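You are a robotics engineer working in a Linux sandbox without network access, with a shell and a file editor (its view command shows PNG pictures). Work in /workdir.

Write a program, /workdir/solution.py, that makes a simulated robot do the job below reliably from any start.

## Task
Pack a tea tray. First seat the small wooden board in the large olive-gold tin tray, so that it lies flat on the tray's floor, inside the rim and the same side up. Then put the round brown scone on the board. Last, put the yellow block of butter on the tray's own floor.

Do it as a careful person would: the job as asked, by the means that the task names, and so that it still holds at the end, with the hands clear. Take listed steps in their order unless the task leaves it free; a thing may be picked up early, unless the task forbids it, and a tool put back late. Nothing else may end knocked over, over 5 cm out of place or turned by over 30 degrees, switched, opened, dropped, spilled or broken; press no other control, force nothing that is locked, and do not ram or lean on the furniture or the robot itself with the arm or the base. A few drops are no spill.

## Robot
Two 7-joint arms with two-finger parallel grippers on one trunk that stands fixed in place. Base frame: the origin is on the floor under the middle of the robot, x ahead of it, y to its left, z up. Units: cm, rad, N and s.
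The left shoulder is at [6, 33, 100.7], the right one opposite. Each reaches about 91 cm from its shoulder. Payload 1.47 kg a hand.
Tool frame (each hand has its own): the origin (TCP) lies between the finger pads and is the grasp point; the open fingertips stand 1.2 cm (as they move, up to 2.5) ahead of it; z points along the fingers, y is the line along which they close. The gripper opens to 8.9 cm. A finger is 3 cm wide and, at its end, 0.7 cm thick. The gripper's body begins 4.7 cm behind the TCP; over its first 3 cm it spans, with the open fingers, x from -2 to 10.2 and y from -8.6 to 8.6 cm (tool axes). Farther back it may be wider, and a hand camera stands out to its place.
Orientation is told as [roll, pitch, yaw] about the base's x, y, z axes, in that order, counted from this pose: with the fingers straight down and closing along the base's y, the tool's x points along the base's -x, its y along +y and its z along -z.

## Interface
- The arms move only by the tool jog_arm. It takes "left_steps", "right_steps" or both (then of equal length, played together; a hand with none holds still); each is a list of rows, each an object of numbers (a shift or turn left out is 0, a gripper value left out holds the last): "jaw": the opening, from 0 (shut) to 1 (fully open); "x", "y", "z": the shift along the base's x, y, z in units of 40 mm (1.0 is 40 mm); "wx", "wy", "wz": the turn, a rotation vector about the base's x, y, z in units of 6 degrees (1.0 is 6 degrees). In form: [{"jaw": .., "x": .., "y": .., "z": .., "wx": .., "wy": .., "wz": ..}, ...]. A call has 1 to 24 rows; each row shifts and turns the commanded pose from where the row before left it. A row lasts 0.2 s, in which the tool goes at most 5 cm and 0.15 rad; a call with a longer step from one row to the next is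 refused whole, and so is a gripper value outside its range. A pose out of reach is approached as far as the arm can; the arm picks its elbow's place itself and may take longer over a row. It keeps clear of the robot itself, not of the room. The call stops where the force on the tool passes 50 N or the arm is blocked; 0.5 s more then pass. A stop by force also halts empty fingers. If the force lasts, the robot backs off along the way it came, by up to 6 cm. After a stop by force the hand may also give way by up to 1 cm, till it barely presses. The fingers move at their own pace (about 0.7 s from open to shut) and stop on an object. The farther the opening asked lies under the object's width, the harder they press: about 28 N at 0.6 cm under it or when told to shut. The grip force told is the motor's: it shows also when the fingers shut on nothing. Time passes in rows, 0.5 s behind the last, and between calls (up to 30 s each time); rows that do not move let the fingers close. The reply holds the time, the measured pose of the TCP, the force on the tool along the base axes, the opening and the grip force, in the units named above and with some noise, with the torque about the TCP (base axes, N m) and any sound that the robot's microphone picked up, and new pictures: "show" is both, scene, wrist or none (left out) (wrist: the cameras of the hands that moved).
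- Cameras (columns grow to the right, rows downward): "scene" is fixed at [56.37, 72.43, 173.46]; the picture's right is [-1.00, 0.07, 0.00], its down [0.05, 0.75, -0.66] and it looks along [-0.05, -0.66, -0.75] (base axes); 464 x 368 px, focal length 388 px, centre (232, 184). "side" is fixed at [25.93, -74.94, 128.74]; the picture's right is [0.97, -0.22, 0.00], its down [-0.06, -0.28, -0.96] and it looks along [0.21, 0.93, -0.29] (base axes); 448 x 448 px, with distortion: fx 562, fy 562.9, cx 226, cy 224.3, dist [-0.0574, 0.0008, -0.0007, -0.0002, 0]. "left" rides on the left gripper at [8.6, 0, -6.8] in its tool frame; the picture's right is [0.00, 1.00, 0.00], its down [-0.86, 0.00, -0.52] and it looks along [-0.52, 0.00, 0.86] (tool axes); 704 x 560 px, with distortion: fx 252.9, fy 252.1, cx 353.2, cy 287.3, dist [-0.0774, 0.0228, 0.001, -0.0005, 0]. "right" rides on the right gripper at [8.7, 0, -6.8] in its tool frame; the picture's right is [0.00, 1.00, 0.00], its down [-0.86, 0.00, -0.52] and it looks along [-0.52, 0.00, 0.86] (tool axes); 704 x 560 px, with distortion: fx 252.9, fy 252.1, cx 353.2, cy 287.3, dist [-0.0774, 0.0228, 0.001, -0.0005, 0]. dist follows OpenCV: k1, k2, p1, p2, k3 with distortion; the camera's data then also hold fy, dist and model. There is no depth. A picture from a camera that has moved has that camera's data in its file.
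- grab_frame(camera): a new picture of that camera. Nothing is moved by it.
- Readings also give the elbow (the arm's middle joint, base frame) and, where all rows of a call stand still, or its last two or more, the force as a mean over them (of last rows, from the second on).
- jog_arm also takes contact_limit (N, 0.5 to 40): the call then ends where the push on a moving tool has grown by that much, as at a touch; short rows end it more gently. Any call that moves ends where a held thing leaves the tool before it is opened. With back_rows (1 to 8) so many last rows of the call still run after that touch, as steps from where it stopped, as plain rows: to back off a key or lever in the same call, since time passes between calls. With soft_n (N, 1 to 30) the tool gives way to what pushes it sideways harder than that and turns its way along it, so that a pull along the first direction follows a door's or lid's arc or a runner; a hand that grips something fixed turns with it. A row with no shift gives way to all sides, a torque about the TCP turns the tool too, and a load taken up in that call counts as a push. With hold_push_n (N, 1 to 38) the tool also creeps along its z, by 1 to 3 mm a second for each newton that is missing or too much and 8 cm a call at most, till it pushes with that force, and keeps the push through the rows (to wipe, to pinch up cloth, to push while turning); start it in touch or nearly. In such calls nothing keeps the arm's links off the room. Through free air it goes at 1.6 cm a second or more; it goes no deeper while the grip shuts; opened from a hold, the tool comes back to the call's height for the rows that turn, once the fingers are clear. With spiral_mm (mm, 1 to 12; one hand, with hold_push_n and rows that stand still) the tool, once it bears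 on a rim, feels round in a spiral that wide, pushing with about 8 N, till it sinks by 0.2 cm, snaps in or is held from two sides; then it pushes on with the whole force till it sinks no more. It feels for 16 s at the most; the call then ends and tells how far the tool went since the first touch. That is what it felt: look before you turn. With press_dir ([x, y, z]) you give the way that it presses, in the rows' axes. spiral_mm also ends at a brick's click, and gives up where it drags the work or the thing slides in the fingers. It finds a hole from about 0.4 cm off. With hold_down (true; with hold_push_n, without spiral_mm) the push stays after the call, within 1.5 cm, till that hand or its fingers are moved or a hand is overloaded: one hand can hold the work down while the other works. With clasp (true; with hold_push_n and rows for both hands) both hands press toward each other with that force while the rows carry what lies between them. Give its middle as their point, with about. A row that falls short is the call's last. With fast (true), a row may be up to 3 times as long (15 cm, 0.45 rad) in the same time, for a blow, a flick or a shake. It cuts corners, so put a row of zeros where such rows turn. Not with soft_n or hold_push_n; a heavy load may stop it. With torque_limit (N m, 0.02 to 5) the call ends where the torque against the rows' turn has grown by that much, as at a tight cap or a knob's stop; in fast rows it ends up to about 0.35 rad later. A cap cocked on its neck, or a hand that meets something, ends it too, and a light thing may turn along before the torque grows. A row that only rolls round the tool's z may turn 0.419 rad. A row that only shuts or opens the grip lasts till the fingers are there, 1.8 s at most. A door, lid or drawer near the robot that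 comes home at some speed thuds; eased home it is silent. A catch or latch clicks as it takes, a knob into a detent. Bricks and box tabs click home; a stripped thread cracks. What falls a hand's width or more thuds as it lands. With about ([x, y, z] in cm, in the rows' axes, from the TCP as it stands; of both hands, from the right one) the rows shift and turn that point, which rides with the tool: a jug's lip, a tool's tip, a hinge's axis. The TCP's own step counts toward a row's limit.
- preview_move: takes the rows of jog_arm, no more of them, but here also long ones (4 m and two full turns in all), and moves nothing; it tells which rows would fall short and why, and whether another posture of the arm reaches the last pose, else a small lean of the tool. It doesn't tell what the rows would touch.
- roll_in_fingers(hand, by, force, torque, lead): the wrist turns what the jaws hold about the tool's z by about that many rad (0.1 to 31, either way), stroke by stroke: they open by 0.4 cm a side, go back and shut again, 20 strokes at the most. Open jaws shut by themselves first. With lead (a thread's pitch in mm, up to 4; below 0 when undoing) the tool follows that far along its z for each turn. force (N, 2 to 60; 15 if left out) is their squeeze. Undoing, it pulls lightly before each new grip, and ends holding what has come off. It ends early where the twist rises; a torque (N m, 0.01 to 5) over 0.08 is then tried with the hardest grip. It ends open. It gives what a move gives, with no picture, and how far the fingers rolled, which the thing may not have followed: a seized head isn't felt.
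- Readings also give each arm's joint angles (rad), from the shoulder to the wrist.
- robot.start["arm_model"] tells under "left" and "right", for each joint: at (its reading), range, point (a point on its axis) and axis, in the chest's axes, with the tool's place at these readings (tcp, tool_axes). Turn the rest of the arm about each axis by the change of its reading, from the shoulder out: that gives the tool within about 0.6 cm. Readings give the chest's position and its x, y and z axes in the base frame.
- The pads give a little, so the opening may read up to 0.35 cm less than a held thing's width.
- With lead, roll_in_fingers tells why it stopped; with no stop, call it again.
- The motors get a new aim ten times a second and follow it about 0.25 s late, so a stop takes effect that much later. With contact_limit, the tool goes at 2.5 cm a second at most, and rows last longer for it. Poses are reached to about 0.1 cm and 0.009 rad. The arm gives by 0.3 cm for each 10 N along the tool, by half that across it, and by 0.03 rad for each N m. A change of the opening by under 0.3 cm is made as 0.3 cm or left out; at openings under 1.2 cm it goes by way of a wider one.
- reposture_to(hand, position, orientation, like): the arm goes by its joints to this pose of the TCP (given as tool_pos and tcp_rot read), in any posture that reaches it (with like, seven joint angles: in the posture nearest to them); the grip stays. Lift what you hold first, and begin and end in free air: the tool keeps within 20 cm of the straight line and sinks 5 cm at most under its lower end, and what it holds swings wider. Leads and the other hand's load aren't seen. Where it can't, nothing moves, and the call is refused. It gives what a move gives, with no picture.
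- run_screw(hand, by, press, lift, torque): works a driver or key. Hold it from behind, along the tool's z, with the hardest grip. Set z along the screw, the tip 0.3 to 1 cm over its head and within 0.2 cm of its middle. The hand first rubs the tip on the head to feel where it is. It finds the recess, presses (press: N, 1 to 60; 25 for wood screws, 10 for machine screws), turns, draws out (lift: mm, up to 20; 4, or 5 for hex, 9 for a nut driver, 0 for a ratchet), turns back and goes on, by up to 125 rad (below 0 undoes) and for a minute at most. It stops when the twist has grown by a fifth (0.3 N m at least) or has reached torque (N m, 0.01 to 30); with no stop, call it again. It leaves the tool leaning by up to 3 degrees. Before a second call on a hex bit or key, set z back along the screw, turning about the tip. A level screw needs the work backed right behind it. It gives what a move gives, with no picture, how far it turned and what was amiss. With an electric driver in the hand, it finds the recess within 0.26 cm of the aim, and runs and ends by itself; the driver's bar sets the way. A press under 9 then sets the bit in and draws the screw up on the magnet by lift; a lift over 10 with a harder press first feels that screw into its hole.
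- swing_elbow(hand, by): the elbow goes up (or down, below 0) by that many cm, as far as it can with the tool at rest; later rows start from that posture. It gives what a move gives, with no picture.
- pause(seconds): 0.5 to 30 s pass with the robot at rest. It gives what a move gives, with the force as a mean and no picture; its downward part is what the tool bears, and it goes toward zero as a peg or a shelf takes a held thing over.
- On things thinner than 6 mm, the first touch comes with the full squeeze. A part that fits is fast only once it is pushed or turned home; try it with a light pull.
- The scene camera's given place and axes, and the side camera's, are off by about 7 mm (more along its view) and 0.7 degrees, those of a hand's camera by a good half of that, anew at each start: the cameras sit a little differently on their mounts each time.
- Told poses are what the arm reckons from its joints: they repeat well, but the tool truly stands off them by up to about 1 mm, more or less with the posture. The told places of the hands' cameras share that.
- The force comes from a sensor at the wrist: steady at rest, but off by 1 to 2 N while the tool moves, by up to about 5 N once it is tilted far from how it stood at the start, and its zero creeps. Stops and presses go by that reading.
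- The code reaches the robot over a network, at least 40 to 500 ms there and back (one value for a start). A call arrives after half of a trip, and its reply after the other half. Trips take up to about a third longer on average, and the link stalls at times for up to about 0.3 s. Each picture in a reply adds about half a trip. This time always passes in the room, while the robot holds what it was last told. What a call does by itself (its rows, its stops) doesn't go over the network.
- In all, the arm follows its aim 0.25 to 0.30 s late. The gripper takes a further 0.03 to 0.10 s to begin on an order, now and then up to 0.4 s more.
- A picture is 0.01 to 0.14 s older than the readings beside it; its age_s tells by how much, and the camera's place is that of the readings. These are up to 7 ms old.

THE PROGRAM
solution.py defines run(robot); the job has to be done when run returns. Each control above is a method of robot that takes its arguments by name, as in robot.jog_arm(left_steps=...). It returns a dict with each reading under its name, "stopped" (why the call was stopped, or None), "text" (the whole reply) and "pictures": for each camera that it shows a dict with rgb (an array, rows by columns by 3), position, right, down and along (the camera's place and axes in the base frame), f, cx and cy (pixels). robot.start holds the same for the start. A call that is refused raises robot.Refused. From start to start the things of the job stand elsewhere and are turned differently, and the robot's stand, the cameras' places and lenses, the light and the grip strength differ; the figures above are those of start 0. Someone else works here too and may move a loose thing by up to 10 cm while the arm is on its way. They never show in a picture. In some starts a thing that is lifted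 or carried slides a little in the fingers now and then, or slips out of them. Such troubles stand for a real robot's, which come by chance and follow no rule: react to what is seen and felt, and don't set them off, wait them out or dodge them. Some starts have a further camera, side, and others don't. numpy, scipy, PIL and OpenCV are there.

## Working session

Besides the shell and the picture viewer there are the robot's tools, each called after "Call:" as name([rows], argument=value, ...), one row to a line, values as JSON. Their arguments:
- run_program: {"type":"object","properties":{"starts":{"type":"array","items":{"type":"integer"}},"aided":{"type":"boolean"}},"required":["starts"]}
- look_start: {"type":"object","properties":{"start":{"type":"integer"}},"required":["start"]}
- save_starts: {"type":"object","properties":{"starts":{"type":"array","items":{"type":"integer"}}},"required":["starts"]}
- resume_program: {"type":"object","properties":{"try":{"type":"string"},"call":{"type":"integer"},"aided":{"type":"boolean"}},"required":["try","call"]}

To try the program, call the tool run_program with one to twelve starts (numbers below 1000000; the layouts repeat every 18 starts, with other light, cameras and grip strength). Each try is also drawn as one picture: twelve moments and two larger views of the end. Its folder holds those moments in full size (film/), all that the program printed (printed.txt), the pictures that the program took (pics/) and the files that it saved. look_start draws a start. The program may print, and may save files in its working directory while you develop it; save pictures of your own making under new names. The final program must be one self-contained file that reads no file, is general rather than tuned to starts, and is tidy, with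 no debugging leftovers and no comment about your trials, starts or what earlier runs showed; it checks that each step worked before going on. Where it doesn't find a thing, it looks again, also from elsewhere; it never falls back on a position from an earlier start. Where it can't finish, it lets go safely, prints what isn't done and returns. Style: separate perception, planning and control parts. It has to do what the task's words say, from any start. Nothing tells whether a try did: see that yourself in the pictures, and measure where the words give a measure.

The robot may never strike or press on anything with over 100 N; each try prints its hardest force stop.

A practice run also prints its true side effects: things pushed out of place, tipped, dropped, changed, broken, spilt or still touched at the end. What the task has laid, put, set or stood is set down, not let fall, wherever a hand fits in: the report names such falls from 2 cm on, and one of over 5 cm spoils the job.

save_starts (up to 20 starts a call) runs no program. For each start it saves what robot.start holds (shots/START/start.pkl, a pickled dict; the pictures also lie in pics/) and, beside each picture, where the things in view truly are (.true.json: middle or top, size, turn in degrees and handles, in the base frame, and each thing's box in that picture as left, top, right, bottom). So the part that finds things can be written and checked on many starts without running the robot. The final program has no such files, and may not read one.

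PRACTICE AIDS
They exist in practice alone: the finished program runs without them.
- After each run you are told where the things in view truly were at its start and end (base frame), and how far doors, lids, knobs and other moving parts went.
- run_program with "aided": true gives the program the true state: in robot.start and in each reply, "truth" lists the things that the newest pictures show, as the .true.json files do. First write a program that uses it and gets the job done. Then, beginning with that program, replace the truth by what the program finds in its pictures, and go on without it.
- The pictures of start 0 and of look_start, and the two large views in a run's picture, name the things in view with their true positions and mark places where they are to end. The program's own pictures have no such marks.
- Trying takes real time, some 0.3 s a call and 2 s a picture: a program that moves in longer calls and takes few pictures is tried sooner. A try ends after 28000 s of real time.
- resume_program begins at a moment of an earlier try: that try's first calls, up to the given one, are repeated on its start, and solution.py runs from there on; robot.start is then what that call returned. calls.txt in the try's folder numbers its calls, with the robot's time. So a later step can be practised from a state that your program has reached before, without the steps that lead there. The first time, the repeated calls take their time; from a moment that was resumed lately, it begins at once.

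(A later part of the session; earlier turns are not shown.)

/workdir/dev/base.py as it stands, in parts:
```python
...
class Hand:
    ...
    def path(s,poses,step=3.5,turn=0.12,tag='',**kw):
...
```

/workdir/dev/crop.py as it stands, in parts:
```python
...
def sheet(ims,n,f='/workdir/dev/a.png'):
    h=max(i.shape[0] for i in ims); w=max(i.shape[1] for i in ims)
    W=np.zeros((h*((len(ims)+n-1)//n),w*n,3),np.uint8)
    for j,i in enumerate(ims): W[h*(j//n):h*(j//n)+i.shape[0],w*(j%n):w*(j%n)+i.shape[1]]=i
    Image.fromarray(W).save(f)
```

```bash
cd /workdir && cut -c1-200 runs/008_start0/log.txt | awk 'NR>55' | grep -v "rep [lr]"; ls runs/008_start0; cat runs/008_start0/printed.txt | tail -20
```

```text
   37 jog r t 64.8 [47.56, -17.8, 94.49] F [0.4, 0.1, 0.1] w 8.88 g 0.1 
   38 grab_frame right
   39 jog r t 66.2 [47.55, -17.78, 94.49] F [0.5, 0.5, 0.1] w 7.79 g 0.1 
   40 jog r t 67.3 [47.55, -17.78, 94.5] F [0.4, 0.5, -0.1] w 7.48 g 0.0 
   41 jog r t 68.3 [47.55, -17.78, 94.5] F [0.3, 0.1, 0.0] w 7.08 g 0.0 
   42 jog r t 69.4 [47.55, -17.78, 94.49] F [0.5, 0.4, 0.1] w 6.8 g 0.2 
   43 jog r t 71.0 [47.55, -17.77, 94.5] F [0.5, 0.3, -0.4] w 6.36 g 1.2 stopped in row 2 (right hand): the held thing left the tool; the commanded pose is now the measured one
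   44 jog r t 72.6 [47.51, -17.78, 94.47] F [0.3, 0.3, 0.3] w 6.15 g 10.6 stopped in row 2 (right hand): the held thing left the tool; the commanded pose is now the measured one
carry 1.1 [array([ 47.6, -17.8,  97.5]), array([50.4, -6.9, 97.5]), array([53.2,  3.9, 97.5]), array([53.2,  3.9, 95.1])]
   45 jog r t 73.9 [47.49, -17.84, 96.0] F [0.1, 0.1, -0.8] w 6.01 g 5.2 stopped in row 3 (right hand): the held thing left the tool; the commanded pose is now the measured one
      TRUE scone (47.8, -18.0, 94.7, 97.0, 0)
   46 grab_frame right
   47 grab_frame right
   48 grab_frame scene
   49 grab_frame scene
   50 jog r t 76.1 [47.48, -17.84, 96.01] F [0.3, -0.1, -0.4] w 8.88 g 0.2 
      TRUE scone (47.9, -18.0, 94.0, 99.0, 0)
   51 jog r t 77.4 [45.58, -17.03, 104.66] F [0.4, 0.2, -0.2] w 8.88 g 0.1 
TROUBLE scone carry stopped in row 3 (right hand): the held thing left the tool; the commanded pose is now the measured one
travel left [0.  0.1 0.1 0.1] [0.  0.7 0.7 0.4] [ 0.5  -0.31 -0.92  1.5  -0.26  1.82 -0.46]
travel right [0.2 0.2 0.2 0.2] [0.6 0.9 0.9 0.9] [ 0.55 -0.38 -0.39  2.01  0.12  1.33 -1.43]
   56 grab_frame right
plans scone [('left', array([1.7, 1.7, 1.8, 1.8])), ('right', array([1.6, 1.6, 1.8, 1.9]))]
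   57 jog r t 88.7 [46.01, -24.38, 111.94] F [0.5, 0.3, -0.1] w 8.88 g 0.0 
travel right [1.6 1.6 1.8 1.9] [2.  2.1 2.3 2.4] [ 0.8  -0.33 -0.28  2.3  -0.44  0.98 -2.01]
grasp 0.18277045187202515 6.8 [ 0.32 -0.13 -0.94] [-0.87  0.36 -0.34]
   60 jog r t 93.6 [46.39, -17.42, 101.29] F [0.1, 0.0, -0.3] w 8.88 g 0.0 
   61 grab_frame right
   62 jog r t 97.2 [47.67, -17.88, 94.51] F [0.6, 0.4, 0.1] w 8.88 g 0.1 
   63 grab_frame right
   64 jog r t 98.7 [47.67, -17.91, 94.5] F [0.3, 0.0, 0.1] w 7.77 g 0.0 
   65 jog r t 99.8 [47.67, -17.91, 94.5] F [0.4, 0.3, -0.2] w 7.48 g 0.0 
   66 jog r t 100.9 [47.67, -17.91, 94.5] F [0.1, 0.0, 0.0] w 7.16 g 0.0 
   67 jog r t 102.0 [47.67, -17.91, 94.5] F [0.4, 0.4, -0.1] w 6.76 g 0.1 
   68 jog r t 103.3 [47.66, -17.9, 94.53] F [0.5, 0.3, 0.4] w 6.32 g 1.3 
   69 jog r t 104.8 [47.62, -17.91, 94.43] F [0.3, -0.3, -0.1] w 6.19 g 8.2 stopped in row 2 (right hand): the held thing left the tool; the commanded pose is now the measured one
carry 1.1 [array([ 47.7, -17.9,  97.5]), array([50.4, -7. , 97.5]), array([53.2,  3.9, 97.5]), array([53.2,  3.9, 95.1])]
   70 jog r t 106.1 [47.61, -17.86, 95.77] F [0.3, 0.6, -0.6] w 6.05 g 4.6 stopped in row 2 (right hand): the held thing left the tool; the commanded pose is now the measured one
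   71 grab_frame right
   72 grab_frame right
   73 grab_frame scene
   74 grab_frame scene
   75 jog r t 108.1 [47.61, -17.85, 95.75] F [0.1, 0.4, -0.2] w 8.88 g 0.0 
   76 jog r t 109.4 [45.69, -17.05, 104.43] F [0.4, 0.0, -0.1] w 8.88 g 0.2 
TROUBLE scone carry stopped in row 2 (right hand): the held thing left the tool; the commanded pose is now the measured one
travel left [0.  0.1 0.1 0.1] [0.  0.7 0.7 0.4] [ 0.5  -0.31 -0.92  1.5  -0.26  1.82 -0.46]
travel right [0.2 0.2 0.2 0.2] [0.6 0.9 0.9 0.9] [ 0.73 -0.41 -0.53  2.01  0.05  1.33 -1.38]
   81 grab_frame right
plans scone [('left', array([1.7, 1.7, 1.8, 1.8])), ('right', array([1.6, 1.6, 1.8, 1.8]))]
   82 jog r t 120.8 [46.1, -24.46, 111.88] F [0.5, -0.2, -0.2] w 8.88 g 0.1 
travel right [1.6 1.6 1.8 1.8] [2.  2.1 2.3 2.3] [ 0.94 -0.34 -0.4   2.3  -0.49  1.   -1.97]
grasp 0.18277045187202515 6.8 [ 0.32 -0.13 -0.94] [-0.87  0.36 -0.34]
   85 jog r t 125.6 [46.4, -17.39, 101.25] F [0.1, 0.0, -0.4] w 8.88 g 0.1 
   86 grab_frame right
   87 jog r t 129.2 [47.71, -17.94, 94.54] F [0.5, -0.1, 0.0] w 8.88 g 0.1 
   88 grab_frame right
   89 jog r t 130.7 [47.69, -17.93, 94.56] F [0.5, 0.0, 0.2] w 7.79 g 0.0 
   90 jog r t 131.7 [47.69, -17.93, 94.56] F [0.4, -0.1, 0.0] w 7.48 g 0.0 
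   91 jog r t 132.8 [47.69, -17.93, 94.56] F [0.4, -0.2, 0.1] w 7.08 g 0.1 
   92 jog r t 133.9 [47.69, -17.93, 94.56] F [0.6, -0.2, -0.3] w 6.8 g 0.0 
   93 jog r t 135.6 [47.68, -17.92, 94.59] F [0.5, -0.1, 0.0] w 6.45 g 1.1 stopped in row 2 (right hand): the held thing left the tool; the commanded pose is now the measured one
   94 jog r t 137.2 [47.68, -17.92, 94.62] F [0.8, 0.1, 0.5] w 5.92 g 2.5 
carry 1.1 [array([ 47.7, -17.9,  97.5]), array([50.4, -7. , 97.5]), array([53.2,  3.9, 97.5]), array([53.2,  3.9, 95.1])]
   95 jog r t 138.8 [47.66, -17.9, 97.54] F [0.5, 0.1, -0.6] w 5.88 g 2.1 
      TRUE scone (47.9, -18.0, 96.9, 98.0, 0)
   96 grab_frame right
   97 jog r t 142.3 [53.24, 3.97, 97.47] F [0.5, -0.1, -0.7] w 5.88 g 2.2 stopped in row 12 (right hand): the held thing left the tool; the commanded pose is now the measured one
      TRUE scone (53.6, 4.0, 96.2, 134.0, 3)
   98 grab_frame right
   99 grab_frame scene
   100 grab_frame scene
   101 jog r t 144.2 [53.25, 3.96, 97.44] F [0.5, 0.1, -0.2] w 8.88 g 0.0 
      TRUE scone (54.0, 4.4, 94.6, 132.0, 0)
   102 jog r t 145.5 [51.21, 3.49, 106.04] F [0.5, 0.3, 0.0] w 8.88 g 0.1 
TROUBLE scone carry stopped in row 12 (right hand): the held thing left the tool; the commanded pose is now the measured one
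travel right [0.3 0.3 0.4 0.4] [0.9 1.  1.  1. ] [ 0.21 -0.23 -0.74  1.51 -0.16  1.8  -2.12]
travel left [1.4 1.4 1.5 1.5] [2.  2.  2.2 2.2] [ 1.05  0.06 -0.91  1.89 -0.28  0.69 -0.54]
   107 grab_frame left
plans butter [('left', array([7.6, 8. , 8.8, 9.1]))]
   108 jog l t 158.3 [66.02, 26.62, 108.04] F [0.1, 0.1, 0.0] w 7.2 g 0.1 
travel left [7.6 8.  8.8 9.1] [13.5 31.4 17.5  9.8] [ 0.36  0.33 -0.29  1.82 -0.36  0.36  0.64]
grasp 7.731081807488101 8.0 [ 0.63  0.14 -0.77] [0.75 0.17 0.64]
   111 jog l t 164.0 [73.9, 27.89, 99.77] F [0.1, 0.1, 0.1] w 8.88 g 0.1 
   112 grab_frame left
   113 jog l t 167.5 [76.49, 28.53, 93.74] F [0.1, 0.1, 0.1] w 8.88 g 0.2 
   114 grab_frame left
   115 jog l t 168.8 [76.49, 28.52, 93.76] F [0.2, 0.1, 0.2] w 8.61 g 0.0 
   116 jog l t 169.8 [76.49, 28.53, 93.76] F [0.2, 0.1, 0.2] w 8.19 g 0.1 
   117 jog l t 170.9 [76.46, 28.53, 93.78] F [-0.3, 0.0, 0.8] w 7.79 g 2.6 
   118 jog l t 172.0 [76.45, 28.55, 93.67] F [0.2, 0.2, 0.1] w 8.17 g 0.1 
   119 jog l t 173.6 [76.46, 28.53, 93.73] F [0.0, 0.0, 0.6] w 7.73 g 2.9 
   120 jog l t 174.7 [76.46, 28.53, 93.73] F [0.3, 0.2, 0.3] w 8.04 g 0.1 
   121 jog l t 175.7 [76.47, 28.52, 93.77] F [0.2, 0.1, 0.7] w 7.73 g 2.7 
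   122 jog l t 176.8 [76.47, 28.53, 93.76] F [0.2, 0.2, 0.1] w 8.04 g 0.1 
   123 jog l t 178.6 [76.55, 28.51, 93.71] F [0.5, 0.2, 0.4] w 7.69 g 1.6 stopped in row 2 (left hand): the held thing left the tool; the commanded pose is now the measured one
   124 jog l t 179.7 [76.55, 28.51, 93.7] F [0.1, 0.3, 0.1] w 8.0 g 0.1 
   125 jog l t 181.4 [76.49, 28.51, 93.64] F [0.2, 0.2, -0.7] w 7.52 g 1.1 stopped in row 2 (left hand): the held thing left the tool; the commanded pose is now the measured one
      TRUE block of butter (77.2, 28.7, 92.4, 103.0, 0)
   126 jog l t 182.4 [76.5, 28.52, 93.65] F [0.3, 0.2, 0.1] w 7.79 g 0.1 
   127 jog l t 183.7 [76.5, 28.52, 93.68] F [0.3, 0.1, 0.8] w 7.39 g 2.5 
   128 jog l t 184.8 [76.49, 28.52, 93.64] F [0.2, 0.2, 0.2] w 7.69 g 0.1 
   129 jog l t 186.4 [76.5, 28.51, 93.6] F [0.3, 0.2, -0.5] w 7.33 g 0.4 stopped in row 2 (left hand): the held thing left the tool; the commanded pose is now the measured one
   130 jog l t 187.5 [76.51, 28.51, 93.61] F [0.2, 0.2, 0.1] w 7.64 g 0.0 
   131 jog l t 188.7 [76.51, 28.51, 93.64] F [0.6, 0.0, 1.0] w 7.16 g 3.3 
      TRUE block of butter (77.5, 28.7, 92.4, 103.0, 0)
carry 1.0 [array([76.5, 28.5, 96.6]), array([67.5, 23.5, 96.6]), array([58.6, 18.6, 96.6]), array([58.6, 18.6, 94.2])]
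   132 jog l t 191.4 [76.47, 28.49, 96.53] F [0.2, 0.1, -0.9] w 7.12 g 4.2 
      TRUE block of butter (77.4, 28.7, 95.1, 103.0, 0)
   133 grab_frame left
   134 jog l t 194.7 [58.52, 18.67, 96.62] F [0.2, 0.1, -0.7] w 7.12 g 4.2 
      TRUE block of butter (59.5, 18.7, 95.2, 93.0, 0)
   135 grab_frame left
   136 grab_frame scene
   137 jog l t 196.1 [58.71, 18.54, 94.86] F [0.1, 0.0, -0.7] w 7.12 g 4.0 
      TRUE block of butter (59.7, 18.6, 93.4, 93.0, 0)
   138 jog l t 198.2 [58.59, 18.62, 94.19] F [0.3, 0.1, -0.3] w 7.12 g 4.4 stopped in row 7 (left hand): touch
      TRUE block of butter (59.6, 18.6, 92.8, 93.0, 0)
   139 jog l t 199.4 [58.59, 18.62, 94.19] F [0.1, 0.1, 0.2] w 8.88 g 0.1 
   140 jog l t 201.3 [56.04, 18.4, 101.31] F [0.2, 0.0, 0.0] w 8.88 g 0.1 
travel left [0.2 0.3 0.3 0.3] [0.7 0.8 0.7 0.8] [ 0.68 -0.24 -0.23  2.   -0.3   1.1   0.54]
   143 grab_frame left
travel left [0.3 0.3 0.3 0.3] [0.8 0.8 0.8 0.9] [ 0.29 -0.56 -0.59  1.73 -0.32  1.88  1.25]
travel right [0.  0.1 0.1 0.2] [0.  0.7 0.3 0.4] [ 0.17 -0.22 -0.71  1.51 -0.15  1.8  -2.13]
cpu 41.256181317
calls.jsonl
calls.txt
film
film.png
log.txt
pics
printed.txt
solution.py
```

```bash
cd /workdir && for i in 3 4 5 6 7 8 9; do echo == $i; grep -n -B3 -A1 TROUBLE runs/008_start$i/log.txt | cut -c1-200; done; cat dev/lib.py dev/summ.py dev/crop.py dev/fake.py
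```

```text
== 3
98-      TRUE block of butter (75.8, 16.7, 92.3, -154.0, 0)
99-   68 grab_frame left
100-   69 jog l t 112.5 [70.13, 22.18, 100.16] F [-0.4, 0.5, -0.3] w 7.19 g 0.0 
101:TROUBLE the butter has been moved stopped in row 3 (left hand): the force on the tool changed by as much as was asked; the commanded pose now lies on the row's line, as far along as the tool got
102-travel right [0.  0.1 0.1 0.2] [0.  0.7 0.3 1.4] [-0.04 -0.19 -0.55  1.51 -0.1   1.79 -2.18]
== 4
== 5
== 6
== 7
== 8
99-      TRUE block of butter (82.1, 32.4, 92.3, 67.0, 0)
100-   69 grab_frame left
101-   70 jog l t 126.7 [71.16, 29.55, 100.28] F [0.1, 0.3, -0.3] w 7.18 g 0.0 
102:TROUBLE the butter has been moved None
103-travel right [0.  0.1 0.1 0.1] [0.1 0.2 0.7 0.7] [-0.26 -0.17 -0.37  1.51 -0.06  1.79 -0.64]
== 9
import pickle, json, glob, sys, cv2
import numpy as np
sys.path.insert(0,'/workdir/dev')
from summ import truth
def load(i): return pickle.load(open(f'/workdir/shots/{i}/start.pkl','rb'))
def proj(p,P):
    P=np.asarray(P,float); d=P-np.asarray(p['position'])
    z=d@np.asarray(p['along']); x=d@np.asarray(p['right'])/z; y=d@np.asarray(p['down'])/z
    if 'dist' in p:
        k1,k2,p1,p2,k3=p['dist']; r2=x*x+y*y; g=1+k1*r2+k2*r2*r2+k3*r2**3
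        x,y=x*g+2*p1*x*y+p2*(r2+2*x*x), y*g+p1*(r2+2*y*y)+2*p2*x*y
    return np.stack([p['f']*x+p['cx'],p.get('fy',p['f'])*y+p['cy']],-1)
def ray(p,uv):
    K=np.array([[p['f'],0,p['cx']],[0,p.get('fy',p['f']),p['cy']],[0,0,1.]])
    xy=cv2.undistortPoints(np.array(uv,float).reshape(-1,1,2),K,np.array(p.get('dist',[0]*5),float)).reshape(-1,2)
    return xy[:,:1]*np.asarray(p['right'])+xy[:,1:]*np.asarray(p['down'])+np.asarray(p['along'])
def onz(p,uv,z):
    r=ray(p,uv); o=np.asarray(p['position']); return o+r*((z-o[2])/r[:,2:])
def Kframe(i):
    b=truth(i)['narrow pine board']; a=np.radians(b['yaw']+90)
    R=np.array([[np.cos(a),-np.sin(a),0],[np.sin(a),np.cos(a),0],[0,0,1]]); return R,np.array([*b['centre'][:2],0])
def tri(obs):
    A=np.zeros((3,3));b=np.zeros(3)
    for i,c,uv in obs:
        p=load(i)['pictures'][c]; R,t=Kframe(i); r=R.T@ray(p,[uv])[0]; r/=np.linalg.norm(r); o=R.T@(p['position']-t)
        M=np.eye(3)-np.outer(r,r); A+=M; b+=M@o
    return np.linalg.solve(A,b)
import pickle, json, glob, sys
import numpy as np
def truth(i):
    T={}
    for f in sorted(glob.glob(f'shots/{i}/pics/*.true.json')):
        for t in json.load(open(f))['things']:
            k=t['name']+('_top' if 'top' in t else '')
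            T.setdefault(k,t)
    return T
if __name__=='__main__':
  for i in map(int,sys.argv[1:]):
    s=pickle.load(open(f'shots/{i}/start.pkl','rb'))
    print('---',i,list(s['pictures']),s['left_tool_pos'],s['right_tool_pos'],s['left_tcp_rot'],s['right_tcp_rot'],s['chest position'],'scene',s['pictures']['scene']['position'],s['pictures']['scene']['f'], s['pictures']['scene']['rgb'].shape)
    for k,t in truth(i).items():
        print('   ',k,t.get('centre',t.get('top')),t.get('size'),t.get('yaw'),t.get('tilt'),t.get('foot_top_z'))
import cv2, numpy as np
from PIL import Image
def crop(rgb,x0,y0,w,h,s=3,step=20):
    im=cv2.resize(np.ascontiguousarray(rgb[y0:y0+h,x0:x0+w]),None,fx=s,fy=s,interpolation=cv2.INTER_CUBIC)
    for x in range((x0//step+1)*step,x0+w,step):
        u=int((x-x0+.5)*s); im[::6,u]=(255,255,0); cv2.putText(im,str(x),(u,10),0,0.35,(255,0,255))
    for y in range((y0//step+1)*step,y0+h,step):
        v=int((y-y0+.5)*s); im[v,::6]=(255,255,0); cv2.putText(im,str(y),(0,v),0,0.35,(255,0,255))
    return im
def sheet(ims,n,f='/workdir/dev/a.png'):
    h=max(i.shape[0] for i in ims); w=max(i.shape[1] for i in ims)
    W=np.zeros((h*((len(ims)+n-1)//n),w*n,3),np.uint8)
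    for j,i in enumerate(ims): W[h*(j//n):h*(j//n)+i.shape[0],w*(j%n):w*(j%n)+i.shape[1]]=i
    Image.fromarray(W).save(f)
# kinematic stand-in for the robot: checks the planner offline
import sys, time, pickle; sys.path[:0]=['/workdir','/workdir/dev']
import numpy as np, solution as S
from summ import truth
np.set_printoptions(precision=2, suppress=True, linewidth=200)
class Fake:
    class Refused(Exception): pass
    def __init__(s,i): s.start=pickle.load(open(f'/workdir/shots/{i}/start.pkl','rb')); s.start['truth']=list(truth(i).values())
for i in map(int,sys.argv[1:]):
    j=S.AidedJob(Fake(i)); j.survey(); print('== start',i)
    for name in ('board','scone','butter'):
        t=time.time()
        plans=[(h,*j.plan_pick(h,name)) for h in j.hands]
        h,g,o=min(plans,key=lambda p:p[2].cost[0]); G=g[o.row[0]]
        print(name,h.side,[round(p[2].cost[0],1) for p in plans],'gcost %.1f w %.0f'%(G.cost,G.width),'z',G.closed[:3,2],'x',G.closed[:3,0],'q',o.last[0],'%.1fs'%(time.time()-t))
        if name=='board':
            P,c=S.board_seats(j.scene,G.held); k=np.argmin(c+np.linalg.norm(S.difference(G.closed,P)[1],axis=1)); j.scene.things['board']=S.Thing('board',P[k]@G.held)
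        if name=='scone':
            b=j.scene.things['board']; j.scene.things['scone']=S.Thing.resting('scone',b.centre,0,b.top)
```

```bash
cd /workdir && for i in 3 8; do echo == $i; sed -n '85,150p' runs/008_start$i/log.txt | grep -v "rep [lr]" | cut -c1-170; done; grep -h TRUE runs/008_start8/log.txt | grep butter | head -3;  python3 dev/summ.py 0 3 8 | grep -i "butter\|---\|pine\|ramek" | cut -c1-200
```

```text
== 3
travel left [1.4 1.4 1.4 1.5] [2.1 2.2 2.1 2.3] [ 1.36 -0.1  -1.05  1.96 -0.55  0.78 -0.25]
   61 grab_frame left
plans butter [('left', array([2. , 2.3, 2.4, 2.5]))]
   62 jog l t 101.8 [62.06, 21.72, 108.01] F [0.2, 0.2, 0.0] w 7.19 g 0.1 
travel left [2.  2.3 2.4 2.5] [2.6 3.4 3.2 3.2] [ 1.08  0.42 -0.93  1.83 -0.25  0.52  0.94]
grasp 0.7310818074881006 5.0 [ 0.57  0.29 -0.77] [0.68 0.35 0.64]
   65 jog l t 107.5 [70.29, 22.14, 100.26] F [-0.1, 0.1, 0.2] w 7.19 g 0.1 
   66 grab_frame left
   67 jog l t 111.1 [72.52, 23.17, 94.66] F [0.2, 0.1, 0.8] w 7.19 g 0.3 stopped in row 3 (left hand): touch
      TRUE block of butter (75.8, 16.7, 92.3, -154.0, 0)
   68 grab_frame left
   69 jog l t 112.5 [70.13, 22.18, 100.16] F [-0.4, 0.5, -0.3] w 7.19 g 0.0 
TROUBLE the butter has been moved stopped in row 3 (left hand): the force on the tool changed by as much as was asked; the commanded pose now lies on the row's line, as f
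travel right [0.  0.1 0.1 0.2] [0.  0.7 0.3 1.4] [-0.04 -0.19 -0.55  1.51 -0.1   1.79 -2.18]
travel left [1.2 1.2 1.3 1.3] [1.5 1.8 1.6 1.8] [ 1.   -0.17 -0.85  2.08 -0.1   0.59  1.05]
   74 grab_frame left
plans butter [('left', array([1.9, 2. , 2.1, 2.4])), ('right', array([3. , 3.2, 3.2, 3.3]))]
   75 jog l t 126.6 [61.99, 25.43, 107.98] F [-0.2, 0.2, 0.1] w 7.19 g 0.2 
travel left [1.9 2.  2.1 2.4] [2.3 2.6 2.7 2.8] [ 1.03  0.58 -0.84  1.6  -0.14  0.63  0.93]
grasp 0.7310818074881006 5.0 [ 0.58  0.28 -0.77] [0.69 0.34 0.64]
   78 jog l t 131.4 [73.11, 15.38, 100.22] F [-0.1, 0.4, 0.0] w 7.19 g 0.0 
   79 grab_frame left
   80 jog l t 134.8 [75.36, 16.47, 94.22] F [0.2, 0.3, 0.0] w 7.19 g 0.1 
   81 grab_frame left
   82 jog l t 136.1 [75.38, 16.5, 94.1] F [-0.3, -0.1, 0.0] w 6.01 g 0.2 
   83 jog l t 137.7 [75.35, 16.48, 94.17] F [-0.3, 0.1, -0.2] w 5.68 g 0.0 
   84 jog l t 138.7 [75.34, 16.48, 94.17] F [-0.3, 0.3, -0.2] w 5.28 g 0.2 
   85 jog l t 139.7 [75.35, 16.48, 94.17] F [-0.3, 0.2, -0.1] w 4.99 g 0.3 
   86 jog l t 140.8 [75.34, 16.48, 94.16] F [-0.4, 0.2, -0.2] w 5.32 g 0.2 
   87 jog l t 142.0 [75.35, 16.48, 94.18] F [-0.3, 0.1, 0.1] w 4.88 g 1.7 
   88 jog l t 143.0 [75.34, 16.48, 94.17] F [-0.4, 0.4, -0.1] w 5.17 g 0.1 
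   89 jog l t 144.2 [75.34, 16.47, 94.19] F [-0.3, 0.0, 0.1] w 4.8 g 3.2 
carry 1.0 [array([75.4, 16.5, 97. ]), array([67.3,  9. , 97. ]), array([59.3,  1.5, 97. ]), array([59.3,  1.5, 94.6])]
   90 jog l t 146.5 [75.42, 16.52, 97.03] F [-0.2, 0.1, -1.1] w 4.8 g 3.0 
      TRUE block of butter (75.9, 16.8, 95.2, -154.0, 0)
   91 grab_frame left
   92 jog l t 149.6 [59.28, 1.48, 97.04] F [0.2, 0.2, -1.0] w 4.8 g 3.6 
      TRUE block of butter (59.7, 1.7, 95.2, -147.0, 0)
   93 grab_frame left
   94 grab_frame scene
   95 jog l t 150.8 [59.32, 1.43, 95.22] F [0.0, 0.2, -1.0] w 4.8 g 2.9 
      TRUE block of butter (59.7, 1.7, 93.4, -147.0, 0)
   96 jog l t 152.9 [59.31, 1.45, 94.56] F [0.0, 0.5, 0.2] w 4.8 g 3.8 stopped in row 7 (left hand): touch
      TRUE block of butter (59.7, 1.7, 92.8, -147.0, 0)
   97 jog l t 154.1 [59.3, 1.45, 94.56] F [0.2, 0.3, 0.0] w 6.4 g 0.0 
   98 jog l t 156.1 [57.11, 0.07, 101.67] F [-0.1, 0.3, -0.2] w 6.4 g 0.1 
travel left [0.2 0.2 0.2 0.2] [0.5 0.5 0.5 0.5] [ 1.37  0.44 -0.82  1.28 -0.02  1.42  1.43]
   101 grab_frame left
travel left [0.3 0.3 0.3 0.4] [0.9 0.9 1.1 1.1] [ 0.57 -0.34 -0.96  1.5  -0.29  1.83  1.14]
travel right [0.  0.1 0.1 0.2] [0.  0.7 0.3 1.4] [-0.04 -0.19 -0.55  1.51 -0.1   1.79 -2.18]
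== 8
travel left [0.7 0.7 0.7 0.7] [1.1 1.2 1.2 1.3] [ 2.11 -0.03 -2.09  1.8  -0.06  0.9  -0.79]
   61 grab_frame left
plans butter [('left', array([2.4, 2.5, 2.7, 2.8]))]
   62 jog l t 113.8 [63.89, 32.95, 109.56] F [0.1, 0.1, 0.1] w 7.18 g 0.0 
travel left [2.4 2.5 2.7 2.8] [3.6 4.1 3.9 4.2] [ 0.86  0.67 -0.85  1.42 -0.22  1.06  1.41]
grasp 0.7310818074881006 5.0 [ 0.26  0.59 -0.77] [0.31 0.7  0.64]
   66 jog l t 121.5 [71.15, 29.52, 100.22] F [0.6, 0.1, -0.2] w 7.18 g 0.1 
   67 grab_frame left
   68 jog l t 125.1 [72.24, 31.95, 94.13] F [0.3, 0.5, 0.0] w 7.18 g 0.1 
      TRUE block of butter (82.1, 32.4, 92.3, 67.0, 0)
   69 grab_frame left
   70 jog l t 126.7 [71.16, 29.55, 100.28] F [0.1, 0.3, -0.3] w 7.18 g 0.0 
TROUBLE the butter has been moved None
travel right [0.  0.1 0.1 0.1] [0.1 0.2 0.7 0.7] [-0.26 -0.17 -0.37  1.51 -0.06  1.79 -0.64]
travel left [1.2 1.3 1.4 1.4] [1.6 1.8 1.9 2.2] [ 0.87  0.46 -0.66  1.55 -0.56  0.9   1.39]
   75 grab_frame left
plans butter [('left', array([3.2, 3.8, 4.4, 4.6]))]
   76 jog l t 140.3 [71.67, 22.05, 104.69] F [0.2, 0.2, 0.2] w 7.18 g 0.0 
travel left [3.2 3.8 4.4 4.6] [4.3 4.5 5.5 7.8] [ 0.46  1.11 -0.56  0.6  -0.37  1.35  1.45]
grasp 1.1423153242001574 5.0 [ 0.3   0.71 -0.64] [0.25 0.59 0.77]
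   79 jog l t 146.3 [80.69, 29.09, 99.65] F [0.5, 0.5, 0.0] w 7.18 g 0.1 
   80 grab_frame left
   81 jog l t 149.9 [81.87, 31.92, 94.08] F [0.2, 0.2, -0.1] w 7.18 g 0.0 
   82 grab_frame left
   83 jog l t 151.5 [81.86, 31.92, 94.06] F [0.2, 0.1, -0.2] w 5.97 g 0.1 
   84 jog l t 152.6 [81.86, 31.92, 94.06] F [0.3, 0.2, -0.1] w 5.69 g 0.0 
   85 jog l t 153.7 [81.86, 31.92, 94.06] F [0.1, 0.1, -0.1] w 5.34 g 0.0 
   86 jog l t 154.9 [81.87, 31.91, 94.07] F [0.3, 0.1, 0.0] w 4.99 g 0.8 
   87 jog l t 156.0 [81.87, 31.91, 94.06] F [0.3, 0.2, -0.2] w 5.26 g 0.0 
   88 jog l t 157.3 [81.87, 31.91, 94.07] F [0.1, 0.1, 0.0] w 4.88 g 1.9 
   89 jog l t 158.4 [81.87, 31.9, 94.07] F [0.2, 0.2, -0.1] w 5.15 g 0.0 
   90 jog l t 160.0 [81.87, 31.9, 94.09] F [0.2, 0.1, 0.1] w 4.76 g 4.2 
carry 1.3 [array([81.9, 31.9, 96.9]), array([73.4, 23.7, 96.9]), array([65. , 15.5, 96.9]), array([65. , 15.5, 94.5])]
   91 jog l t 162.7 [81.91, 31.96, 96.84] F [0.6, 0.0, -1.1] w 4.76 g 3.4 
      TRUE block of butter (82.1, 32.5, 95.1, 67.0, 0)
   92 grab_frame left
   93 jog l t 166.1 [64.98, 15.4, 96.91] F [0.4, 1.0, -1.0] w 4.76 g 4.2 
      TRUE block of butter (65.0, 16.0, 95.2, 90.0, 1)
   94 grab_frame left
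   95 grab_frame scene
   96 jog l t 167.8 [65.01, 15.43, 95.25] F [0.2, 0.6, -0.8] w 4.76 g 3.8 
      TRUE block of butter (65.0, 16.0, 93.5, 90.0, 0)
   97 jog l t 170.1 [65.06, 15.51, 94.49] F [-0.3, 0.3, 0.1] w 4.76 g 3.8 stopped in row 8 (left hand): touch
      TRUE block of butter (65.1, 16.1, 92.8, 90.0, 0)
   98 jog l t 171.4 [65.06, 15.51, 94.49] F [0.0, 0.1, -0.3] w 6.36 g 0.0 
   99 jog l t 173.2 [64.84, 14.09, 97.79] F [0.3, 0.7, -0.3] w 6.36 g 0.0 
travel left [0.2 0.3 0.4 0.4] [0.9 1.3 1.4 1.5] [ 0.79  0.79 -0.78  0.63  0.24  1.83  1.85]
   102 grab_frame left
travel left [0.3 0.4 0.4 0.4] [1.1 1.1 1.1 1.2] [ 0.88  0.53 -2.11  1.48  0.48  1.92  2.01]
travel right [0.  0.1 0.1 0.1] [0.1 0.2 0.7 0.7] [-0.25 -0.17 -0.38  1.51 -0.06  1.79 -0.64]
      TRUE block of butter (82.1, 32.4, 92.3, 67.0, 0)
      TRUE block of butter (82.1, 32.5, 95.1, 67.0, 0)
      TRUE block of butter (65.0, 16.0, 95.2, 90.0, 1)
--- 0 ['scene', 'right', 'left', 'side'] [32.75, 32.76, 118.64] [32.02, -1.45, 119.57] [-0.002, 0.0, 0.0] [0.0, 0.0, 0.0] [0.01, -0.01, 100.7] scene [ 56.37  72.43 173.46] 388.3 (368, 464, 3)
    narrow pine board [58.0, 39.0, 95.9] [10.0, 17.0, 0.8] -90.0 0 [95.5, 96.3]
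    block of butter [76.9, 28.6, 92.3] [8.0, 5.0, 2.7] 103.0 0 [91.0, 93.7]
    ramekin [58.0, 39.0, 93.3] [8.6, 8.4, 4.5] -90.0 0 [91.0, 95.5]
--- 3 ['scene', 'right', 'left', 'side'] [35.62, 16.2, 119.52] [38.14, -8.83, 116.56] [-0.002, 0.0, 0.0] [-0.002, 0.0, 0.0] [0.02, 0.01, 100.7] scene [ 65.03  61.89 164.82] 378.2 (368, 464, 3)
    narrow pine board [58.0, 24.0, 95.9] [10.0, 17.0, 0.8] -90.0 0 [95.5, 96.3]
    block of butter [73.0, 23.5, 92.3] [8.0, 5.0, 2.7] -153.0 0 [91.0, 93.7]
    ramekin [58.0, 24.0, 93.3] [8.6, 8.4, 4.5] -90.0 0 [91.0, 95.5]
--- 8 ['scene', 'right', 'left', 'side'] [36.14, 28.92, 120.11] [32.06, -1.41, 123.35] [0.0, 0.0, 0.0] [0.0, 0.0, -0.001] [0.0, -0.01, 100.71] scene [ 50.79  61.78 179.29] 366.1 (368, 464, 3)
    narrow pine board [63.0, 39.0, 95.9] [10.0, 17.0, 0.8] -90.0 0 [95.5, 96.3]
    block of butter [72.4, 32.3, 92.3] [8.0, 5.0, 2.7] 66.0 0 [91.0, 93.7]
    ramekin [63.0, 39.0, 93.3] [8.6, 8.4, 4.5] -90.0 0 [91.0, 95.5]
```

View /workdir/runs/008_start0/film.png

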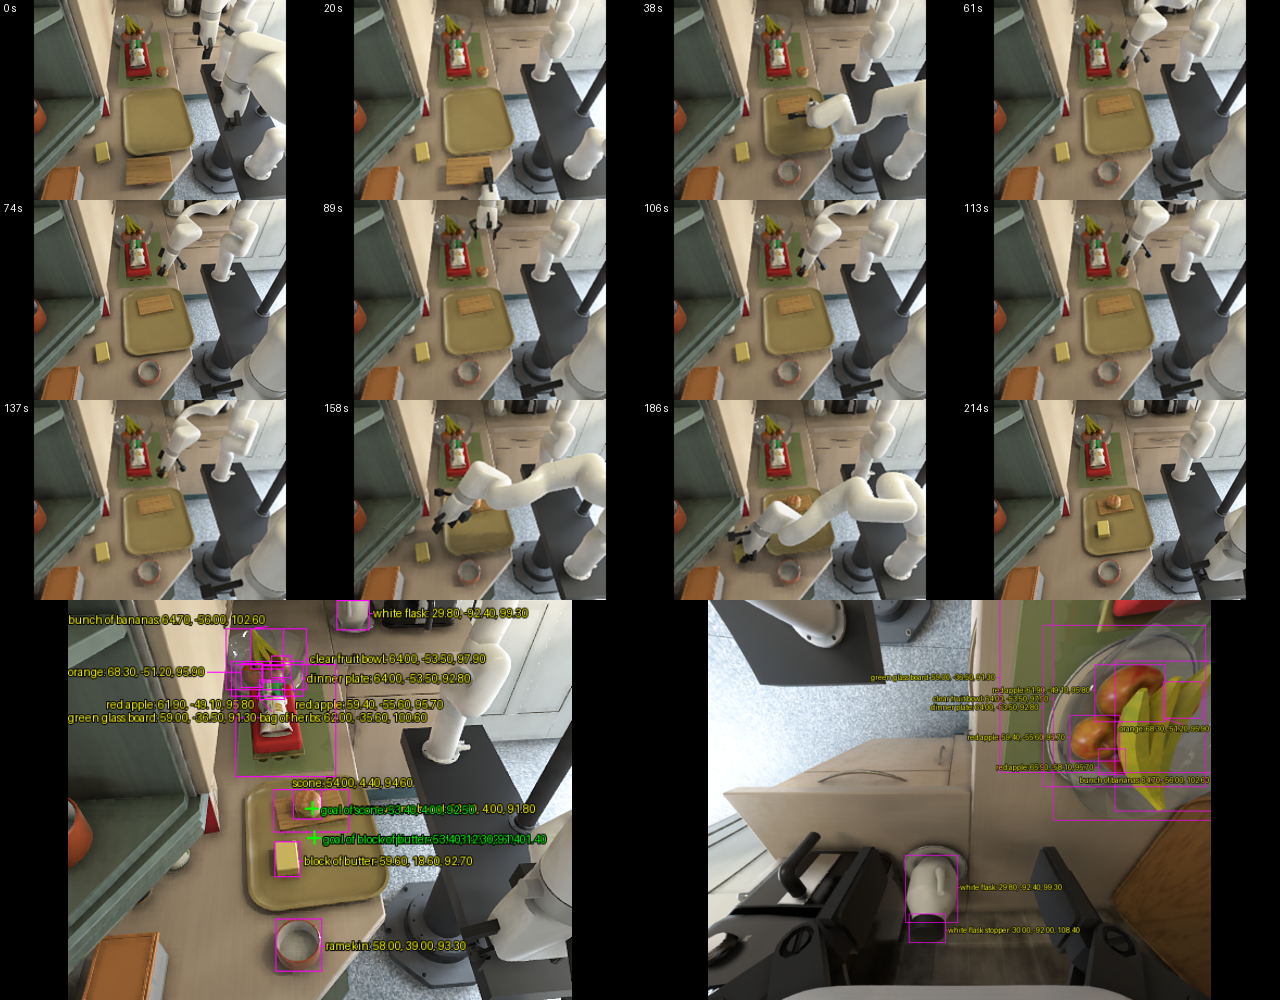

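```bash
cd /workdir && cp solution.py dev/solution_aided_v1.py && sed -n '112,116p' runs/008_start0/calls.txt | cut -c1-150 && cat > solution.py <<'EOF'
def run(robot):
    def show(tag, r):
        t=[x for x in r.get('truth',[]) if 'butter' in x['name']]
        print(tag, r['time'], 'w', r['left_width'], 'g', r['left_finger_force'], 'F', r['left_wrist_force'], (r['stopped'] or '')[:60], [(x['centre'],x['size']) for x in t])
    def jaw(w, n=2):
        show('jaw %.2f'%w, robot.jog_arm(left_steps=[{'jaw': w/8.9}]*n))
    jaw(8.2); jaw(7.76)
    for i in range(5): show('  p', robot.pause(seconds=0.5))
    show('up', robot.jog_arm(left_steps=[{'z':0.25}]*3))
    for i in range(3): show('  p', robot.pause(seconds=2))
    show('down', robot.jog_arm(left_steps=[{'z':-0.25}]*3))
    jaw(8.2); jaw(7.88); jaw(8.2); jaw(7.6)
    for i in range(5): show('  p', robot.pause(seconds=0.5))
    jaw(8.2); jaw(7.88); jaw(8.8)
    robot.jog_arm(left_steps=[{'z':0.5,'x':-0.3}]*4)
    show('end', robot.jog_arm(left_steps=[{'z':0}], show='wrist'))
EOF
```

```text
112 164.1 s grab_frame
113 167.5 s jog_arm
114 167.6 s grab_frame
115 168.8 s jog_arm
116 169.8 s jog_arm
```

Call:
resume_program(try="008_start0", call=113, aided=true)

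```text
start 0: the program ran to its end; ended at 203 s after 26 calls; force stops 0; side effects: none; picture: runs/009_start0/film.png
truly, at the start (base frame, cm): narrow pine board middle [58.0, 39.0, 95.9], turned -90.0 degrees; tin tray top [53.4, 12.3, 91.4], turned -177.0 degrees; scone middle [47.8, -17.9, 94.0], turned 96.0 degrees; block of butter middle [76.9, 28.6, 92.3], turned 103.0 degrees; ramekin middle [58.0, 39.0, 93.3], turned -90.0 degrees; tin tray middle [53.4, 12.3, 91.9], turned -177.0 degrees; bag of wraps middle [61.2, -22.9, 101.1]
truly, at the end (base frame, cm): narrow pine board middle [53.4, 4.0, 91.8], turned -81.0 degrees; tin tray top [53.4, 12.3, 91.4], turned -177.0 degrees; scone middle [54.0, 4.4, 94.6], turned 132.0 degrees; block of butter middle [77.1, 28.6, 92.3], turned 103.0 degrees; mint sauce jar middle [85.0, 16.0, 96.3], turned -90.0 degrees; ramekin middle [58.0, 39.0, 93.3], turned -90.0 degrees; pickled onions jar middle [92.0, 24.0, 96.3], turned -90.0 degrees; shortcake biscuit middle [88.0, 41.0, 94.4], turned -88.0 degrees; shortcake biscuit middle [88.0, 41.0, 93.2], turned -89.0 degrees; biscuit tub lid middle [88.0, 44.0, 99.9], turned -90.0 degrees; shortcake biscuit middle [88.0, 41.0, 92.0], turned -90.0 degrees; biscuit tub middle [88.0, 44.0, 95.2], turned -90.0 degrees; soya carton middle [79.0, 5.5, 101.4], turned -82.0 degrees; shortcake biscuit middle [88.0, 47.0, 94.4], turned -92.0 degrees; shortcake biscuit middle [88.0, 47.0, 93.2], turned -91.0 degrees; tin tray middle [53.4, 12.3, 91.9], turned -177.0 degrees
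truly, parts that move: pan unit drawer slides from 0 (shut) to 370 (open) mm: 0 at the start, 0 to 0 on the way, 0 at the end; corner unit drawer slides from 0 (shut) to 370 (open) mm: 0 at the start, 0 to 0 on the way, 0 at the end
jaw 8.20 168.8 w 8.19 g 0.0 F [0.1, 0.1, 0.3]  [([76.9, 28.6, 92.3], [8.0, 5.0, 2.7])]
jaw 7.76 170.3 w 7.77 g 2.5 F [-0.3, 0.0, 0.8]  [([76.9, 28.6, 92.3], [8.0, 5.0, 2.7])]
  p 171.4 w 7.77 g 2.6 F [-0.2, 0.1, 1.0]  [([76.9, 28.6, 92.3], [8.0, 5.0, 2.7])]
  p 172.5 w 7.77 g 2.4 F [-0.1, 0.2, 1.1]  [([76.9, 28.6, 92.3], [8.0, 5.0, 2.7])]
  p 173.7 w 7.77 g 2.7 F [-0.1, 0.1, 1.1]  [([76.9, 28.6, 92.3], [8.0, 5.0, 2.7])]
  p 174.8 w 7.77 g 3.0 F [-0.1, -0.1, 1.1]  [([76.9, 28.6, 92.3], [8.0, 5.0, 2.7])]
  p 175.9 w 7.77 g 2.5 F [0.0, 0.1, 1.1]  [([76.9, 28.6, 92.3], [8.0, 5.0, 2.7])]
up 177.2 w 7.77 g 1.7 F [-0.1, 0.3, -0.6]  [([76.9, 28.6, 95.3], [8.0, 5.0, 2.7])]
  p 179.8 w 7.77 g 1.4 F [0.3, 0.3, -0.8]  [([76.9, 28.6, 95.3], [8.0, 5.0, 2.7])]
  p 182.4 w 7.77 g 2.1 F [0.1, 0.2, -0.9]  [([76.9, 28.6, 95.3], [8.0, 5.0, 2.7])]
  p 185.0 w 7.77 g 2.8 F [0.3, 0.2, -0.9]  [([76.9, 28.6, 95.3], [8.0, 5.0, 2.7])]
down 186.3 w 7.77 g 2.5 F [0.3, 0.2, -0.7]  [([77.0, 28.6, 92.4], [8.0, 5.0, 2.7])]
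jaw 8.20 187.6 w 8.23 g 0.1 F [0.2, 0.2, 0.2]  [([77.0, 28.6, 92.3], [8.0, 5.0, 2.7])]
jaw 7.88 188.6 w 7.88 g 0.8 F [0.0, 0.1, 0.5]  [([77.0, 28.6, 92.3], [8.0, 5.0, 2.7])]
jaw 8.20 189.7 w 8.17 g 0.0 F [0.2, 0.2, 0.2]  [([77.0, 28.6, 92.3], [8.0, 5.0, 2.7])]
jaw 7.60 191.0 w 7.73 g 3.6 F [0.5, 0.2, 1.1]  [([77.1, 28.6, 92.4], [8.0, 5.0, 2.7])]
  p 192.1 w 7.73 g 3.5 F [0.7, 0.1, 1.4]  [([77.1, 28.6, 92.3], [8.0, 5.0, 2.7])]
  p 193.2 w 7.73 g 3.4 F [0.7, 0.1, 1.5]  [([77.0, 28.6, 92.3], [8.0, 5.0, 2.7])]
  p 194.4 w 7.73 g 3.4 F [0.9, 0.2, 1.5]  [([77.0, 28.6, 92.3], [8.0, 5.0, 2.7])]
  p 195.5 w 7.73 g 3.2 F [0.6, 0.1, 1.5]  [([77.0, 28.6, 92.3], [8.0, 5.0, 2.7])]
  p 196.6 w 7.73 g 3.1 F [0.6, 0.2, 1.6]  [([77.0, 28.6, 92.3], [8.0, 5.0, 2.7])]
jaw 8.20 197.9 w 8.19 g 0.0 F [0.1, 0.0, 0.1]  [([77.0, 28.6, 92.3], [8.0, 5.0, 2.7])]
jaw 7.88 199.0 w 7.77 g 2.3 F [-0.1, 0.1, 0.5]  [([77.1, 28.6, 92.3], [8.0, 5.0, 2.7])]
jaw 8.80 200.2 w 8.76 g 0.0 F [0.1, 0.0, 0.0]  [([77.1, 28.6, 92.3], [8.0, 5.0, 2.7])]
end 202.8 w 8.76 g 0.1 F [0.3, 0.0, 0.1]  [([77.1, 28.6, 92.3], [8.0, 5.0, 2.7])]
```

```bash
cd /workdir && python3 - <<'EOF'
import json
for l in open('runs/008_start0/calls.jsonl'):
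    d=json.loads(l)
    if 113<=d['n']<=143:
        t=[x for x in d.get('truth',[]) if 'butter' in x['name']]
        print(d['n'],d.get('time'),d.get('left_width'),d.get('left_finger_force'),[(x['centre'],x['size'],x['yaw'],x['tilt']) for x in t], d.get('sound'), [k for k in d if k not in ('n',) and not k.startswith(('left','right','chest'))] if d['n']==123 else '')
EOF
python3 - <<'EOF'
import sys; sys.path.insert(0,'/workdir/dev')
from crop import *
from PIL import Image
import numpy as np
ims=[np.array(Image.open(f'/workdir/runs/008_start0/pics/{n}_left.png').convert('RGB')) for n in ('107','114','133','143')]
sheet([cv2.resize(i,None,fx=.8,fy=.8) for i in ims],2)
EOF
```

```text
113 167.5 8.88 0.2 [([76.9, 28.6, 92.3], [8.0, 5.0, 2.7], 103.0, 0)] None 
114 None None None [([76.9, 28.6, 92.3], [8.0, 5.0, 2.7], 103.0, 0)] None 
115 168.8 8.61 0.0 [([76.9, 28.6, 92.3], [8.0, 5.0, 2.7], 103.0, 0)] None 
116 169.8 8.19 0.1 [([76.9, 28.6, 92.3], [8.0, 5.0, 2.7], 103.0, 0)] None 
117 170.9 7.79 2.6 [([76.9, 28.6, 92.3], [8.0, 5.0, 2.7], 103.0, 0)] None 
118 172.0 8.17 0.1 [([76.9, 28.6, 92.3], [8.0, 5.0, 2.7], 103.0, 0)] None 
119 173.6 7.73 2.9 [([77.0, 28.6, 92.4], [8.0, 5.0, 2.7], 103.0, 0)] None 
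120 174.7 8.04 0.1 [([77.0, 28.6, 92.3], [8.0, 5.0, 2.7], 103.0, 0)] None 
121 175.7 7.73 2.7 [([77.0, 28.6, 92.4], [8.0, 5.0, 2.7], 103.0, 0)] None 
122 176.8 8.04 0.1 [([77.0, 28.6, 92.3], [8.0, 5.0, 2.7], 103.0, 0)] None 
123 178.6 7.69 1.6 [([77.1, 28.6, 92.3], [8.0, 5.0, 2.7], 103.0, 0)] None ['stopped', 'time', 'stopped in row 2 (left hand)', 'truth', 'call', 'pics', 'kw']
124 179.7 8.0 0.1 [([77.1, 28.6, 92.3], [8.0, 5.0, 2.7], 103.0, 0)] None 
125 181.4 7.52 1.1 [([77.2, 28.7, 92.4], [8.0, 5.0, 2.7], 103.0, 0)] None 
126 182.4 7.79 0.1 [([77.2, 28.7, 92.3], [8.0, 5.0, 2.7], 103.0, 0)] None 
127 183.7 7.39 2.5 [([77.3, 28.7, 92.4], [8.0, 5.0, 2.7], 103.0, 0)] None 
128 184.8 7.69 0.1 [([77.3, 28.7, 92.3], [8.0, 5.0, 2.7], 103.0, 0)] None 
129 186.4 7.33 0.4 [([77.4, 28.7, 92.3], [8.0, 5.0, 2.7], 103.0, 0)] None 
130 187.5 7.64 0.0 [([77.4, 28.7, 92.3], [8.0, 5.0, 2.7], 103.0, 0)] None 
131 188.7 7.16 3.3 [([77.5, 28.7, 92.4], [8.0, 5.0, 2.7], 103.0, 0)] None 
132 191.4 7.12 4.2 [([77.4, 28.7, 95.1], [8.0, 5.0, 2.7], 103.0, 0)] None 
133 None None None [([77.4, 28.7, 95.0], [8.0, 5.0, 2.7], 103.0, 0)] None 
134 194.7 7.12 4.2 [([59.5, 18.7, 95.2], [8.0, 5.0, 2.7], 93.0, 0)] None 
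135 None None None [([59.5, 18.7, 95.2], [8.0, 5.0, 2.7], 93.0, 0)] None 
136 None None None [([59.5, 18.7, 95.2], [8.0, 5.0, 2.7], 93.0, 0)] None 
137 196.1 7.12 4.0 [([59.7, 18.6, 93.4], [8.0, 5.0, 2.7], 93.0, 0)] None 
138 198.2 7.12 4.4 [([59.6, 18.6, 92.8], [8.0, 5.0, 2.7], 93.0, 0)] None 
139 199.4 8.88 0.1 [([59.6, 18.6, 92.7], [8.0, 5.0, 2.7], 93.0, 0)] None 
140 201.3 8.88 0.1 [([59.6, 18.6, 92.7], [8.0, 5.0, 2.7], 93.0, 0)] None 
141 204.1 8.88 0.0 [([59.6, 18.6, 92.7], [8.0, 5.0, 2.7], 93.0, 0)] None 
142 205.3 8.88 0.0 [([59.6, 18.6, 92.7], [8.0, 5.0, 2.7], 93.0, 0)] None 
143 None None None [([59.6, 18.6, 92.7], [8.0, 5.0, 2.7], 93.0, 0)] None Traceback (most recent call last):
  File "<stdin>", line 5, in <module>
    fp = builtins.open(filename, "rb")
FileNotFoundError: [Errno 2] No such file or directory: '/workdir/runs/008_start0/pics/107_left.png'
```

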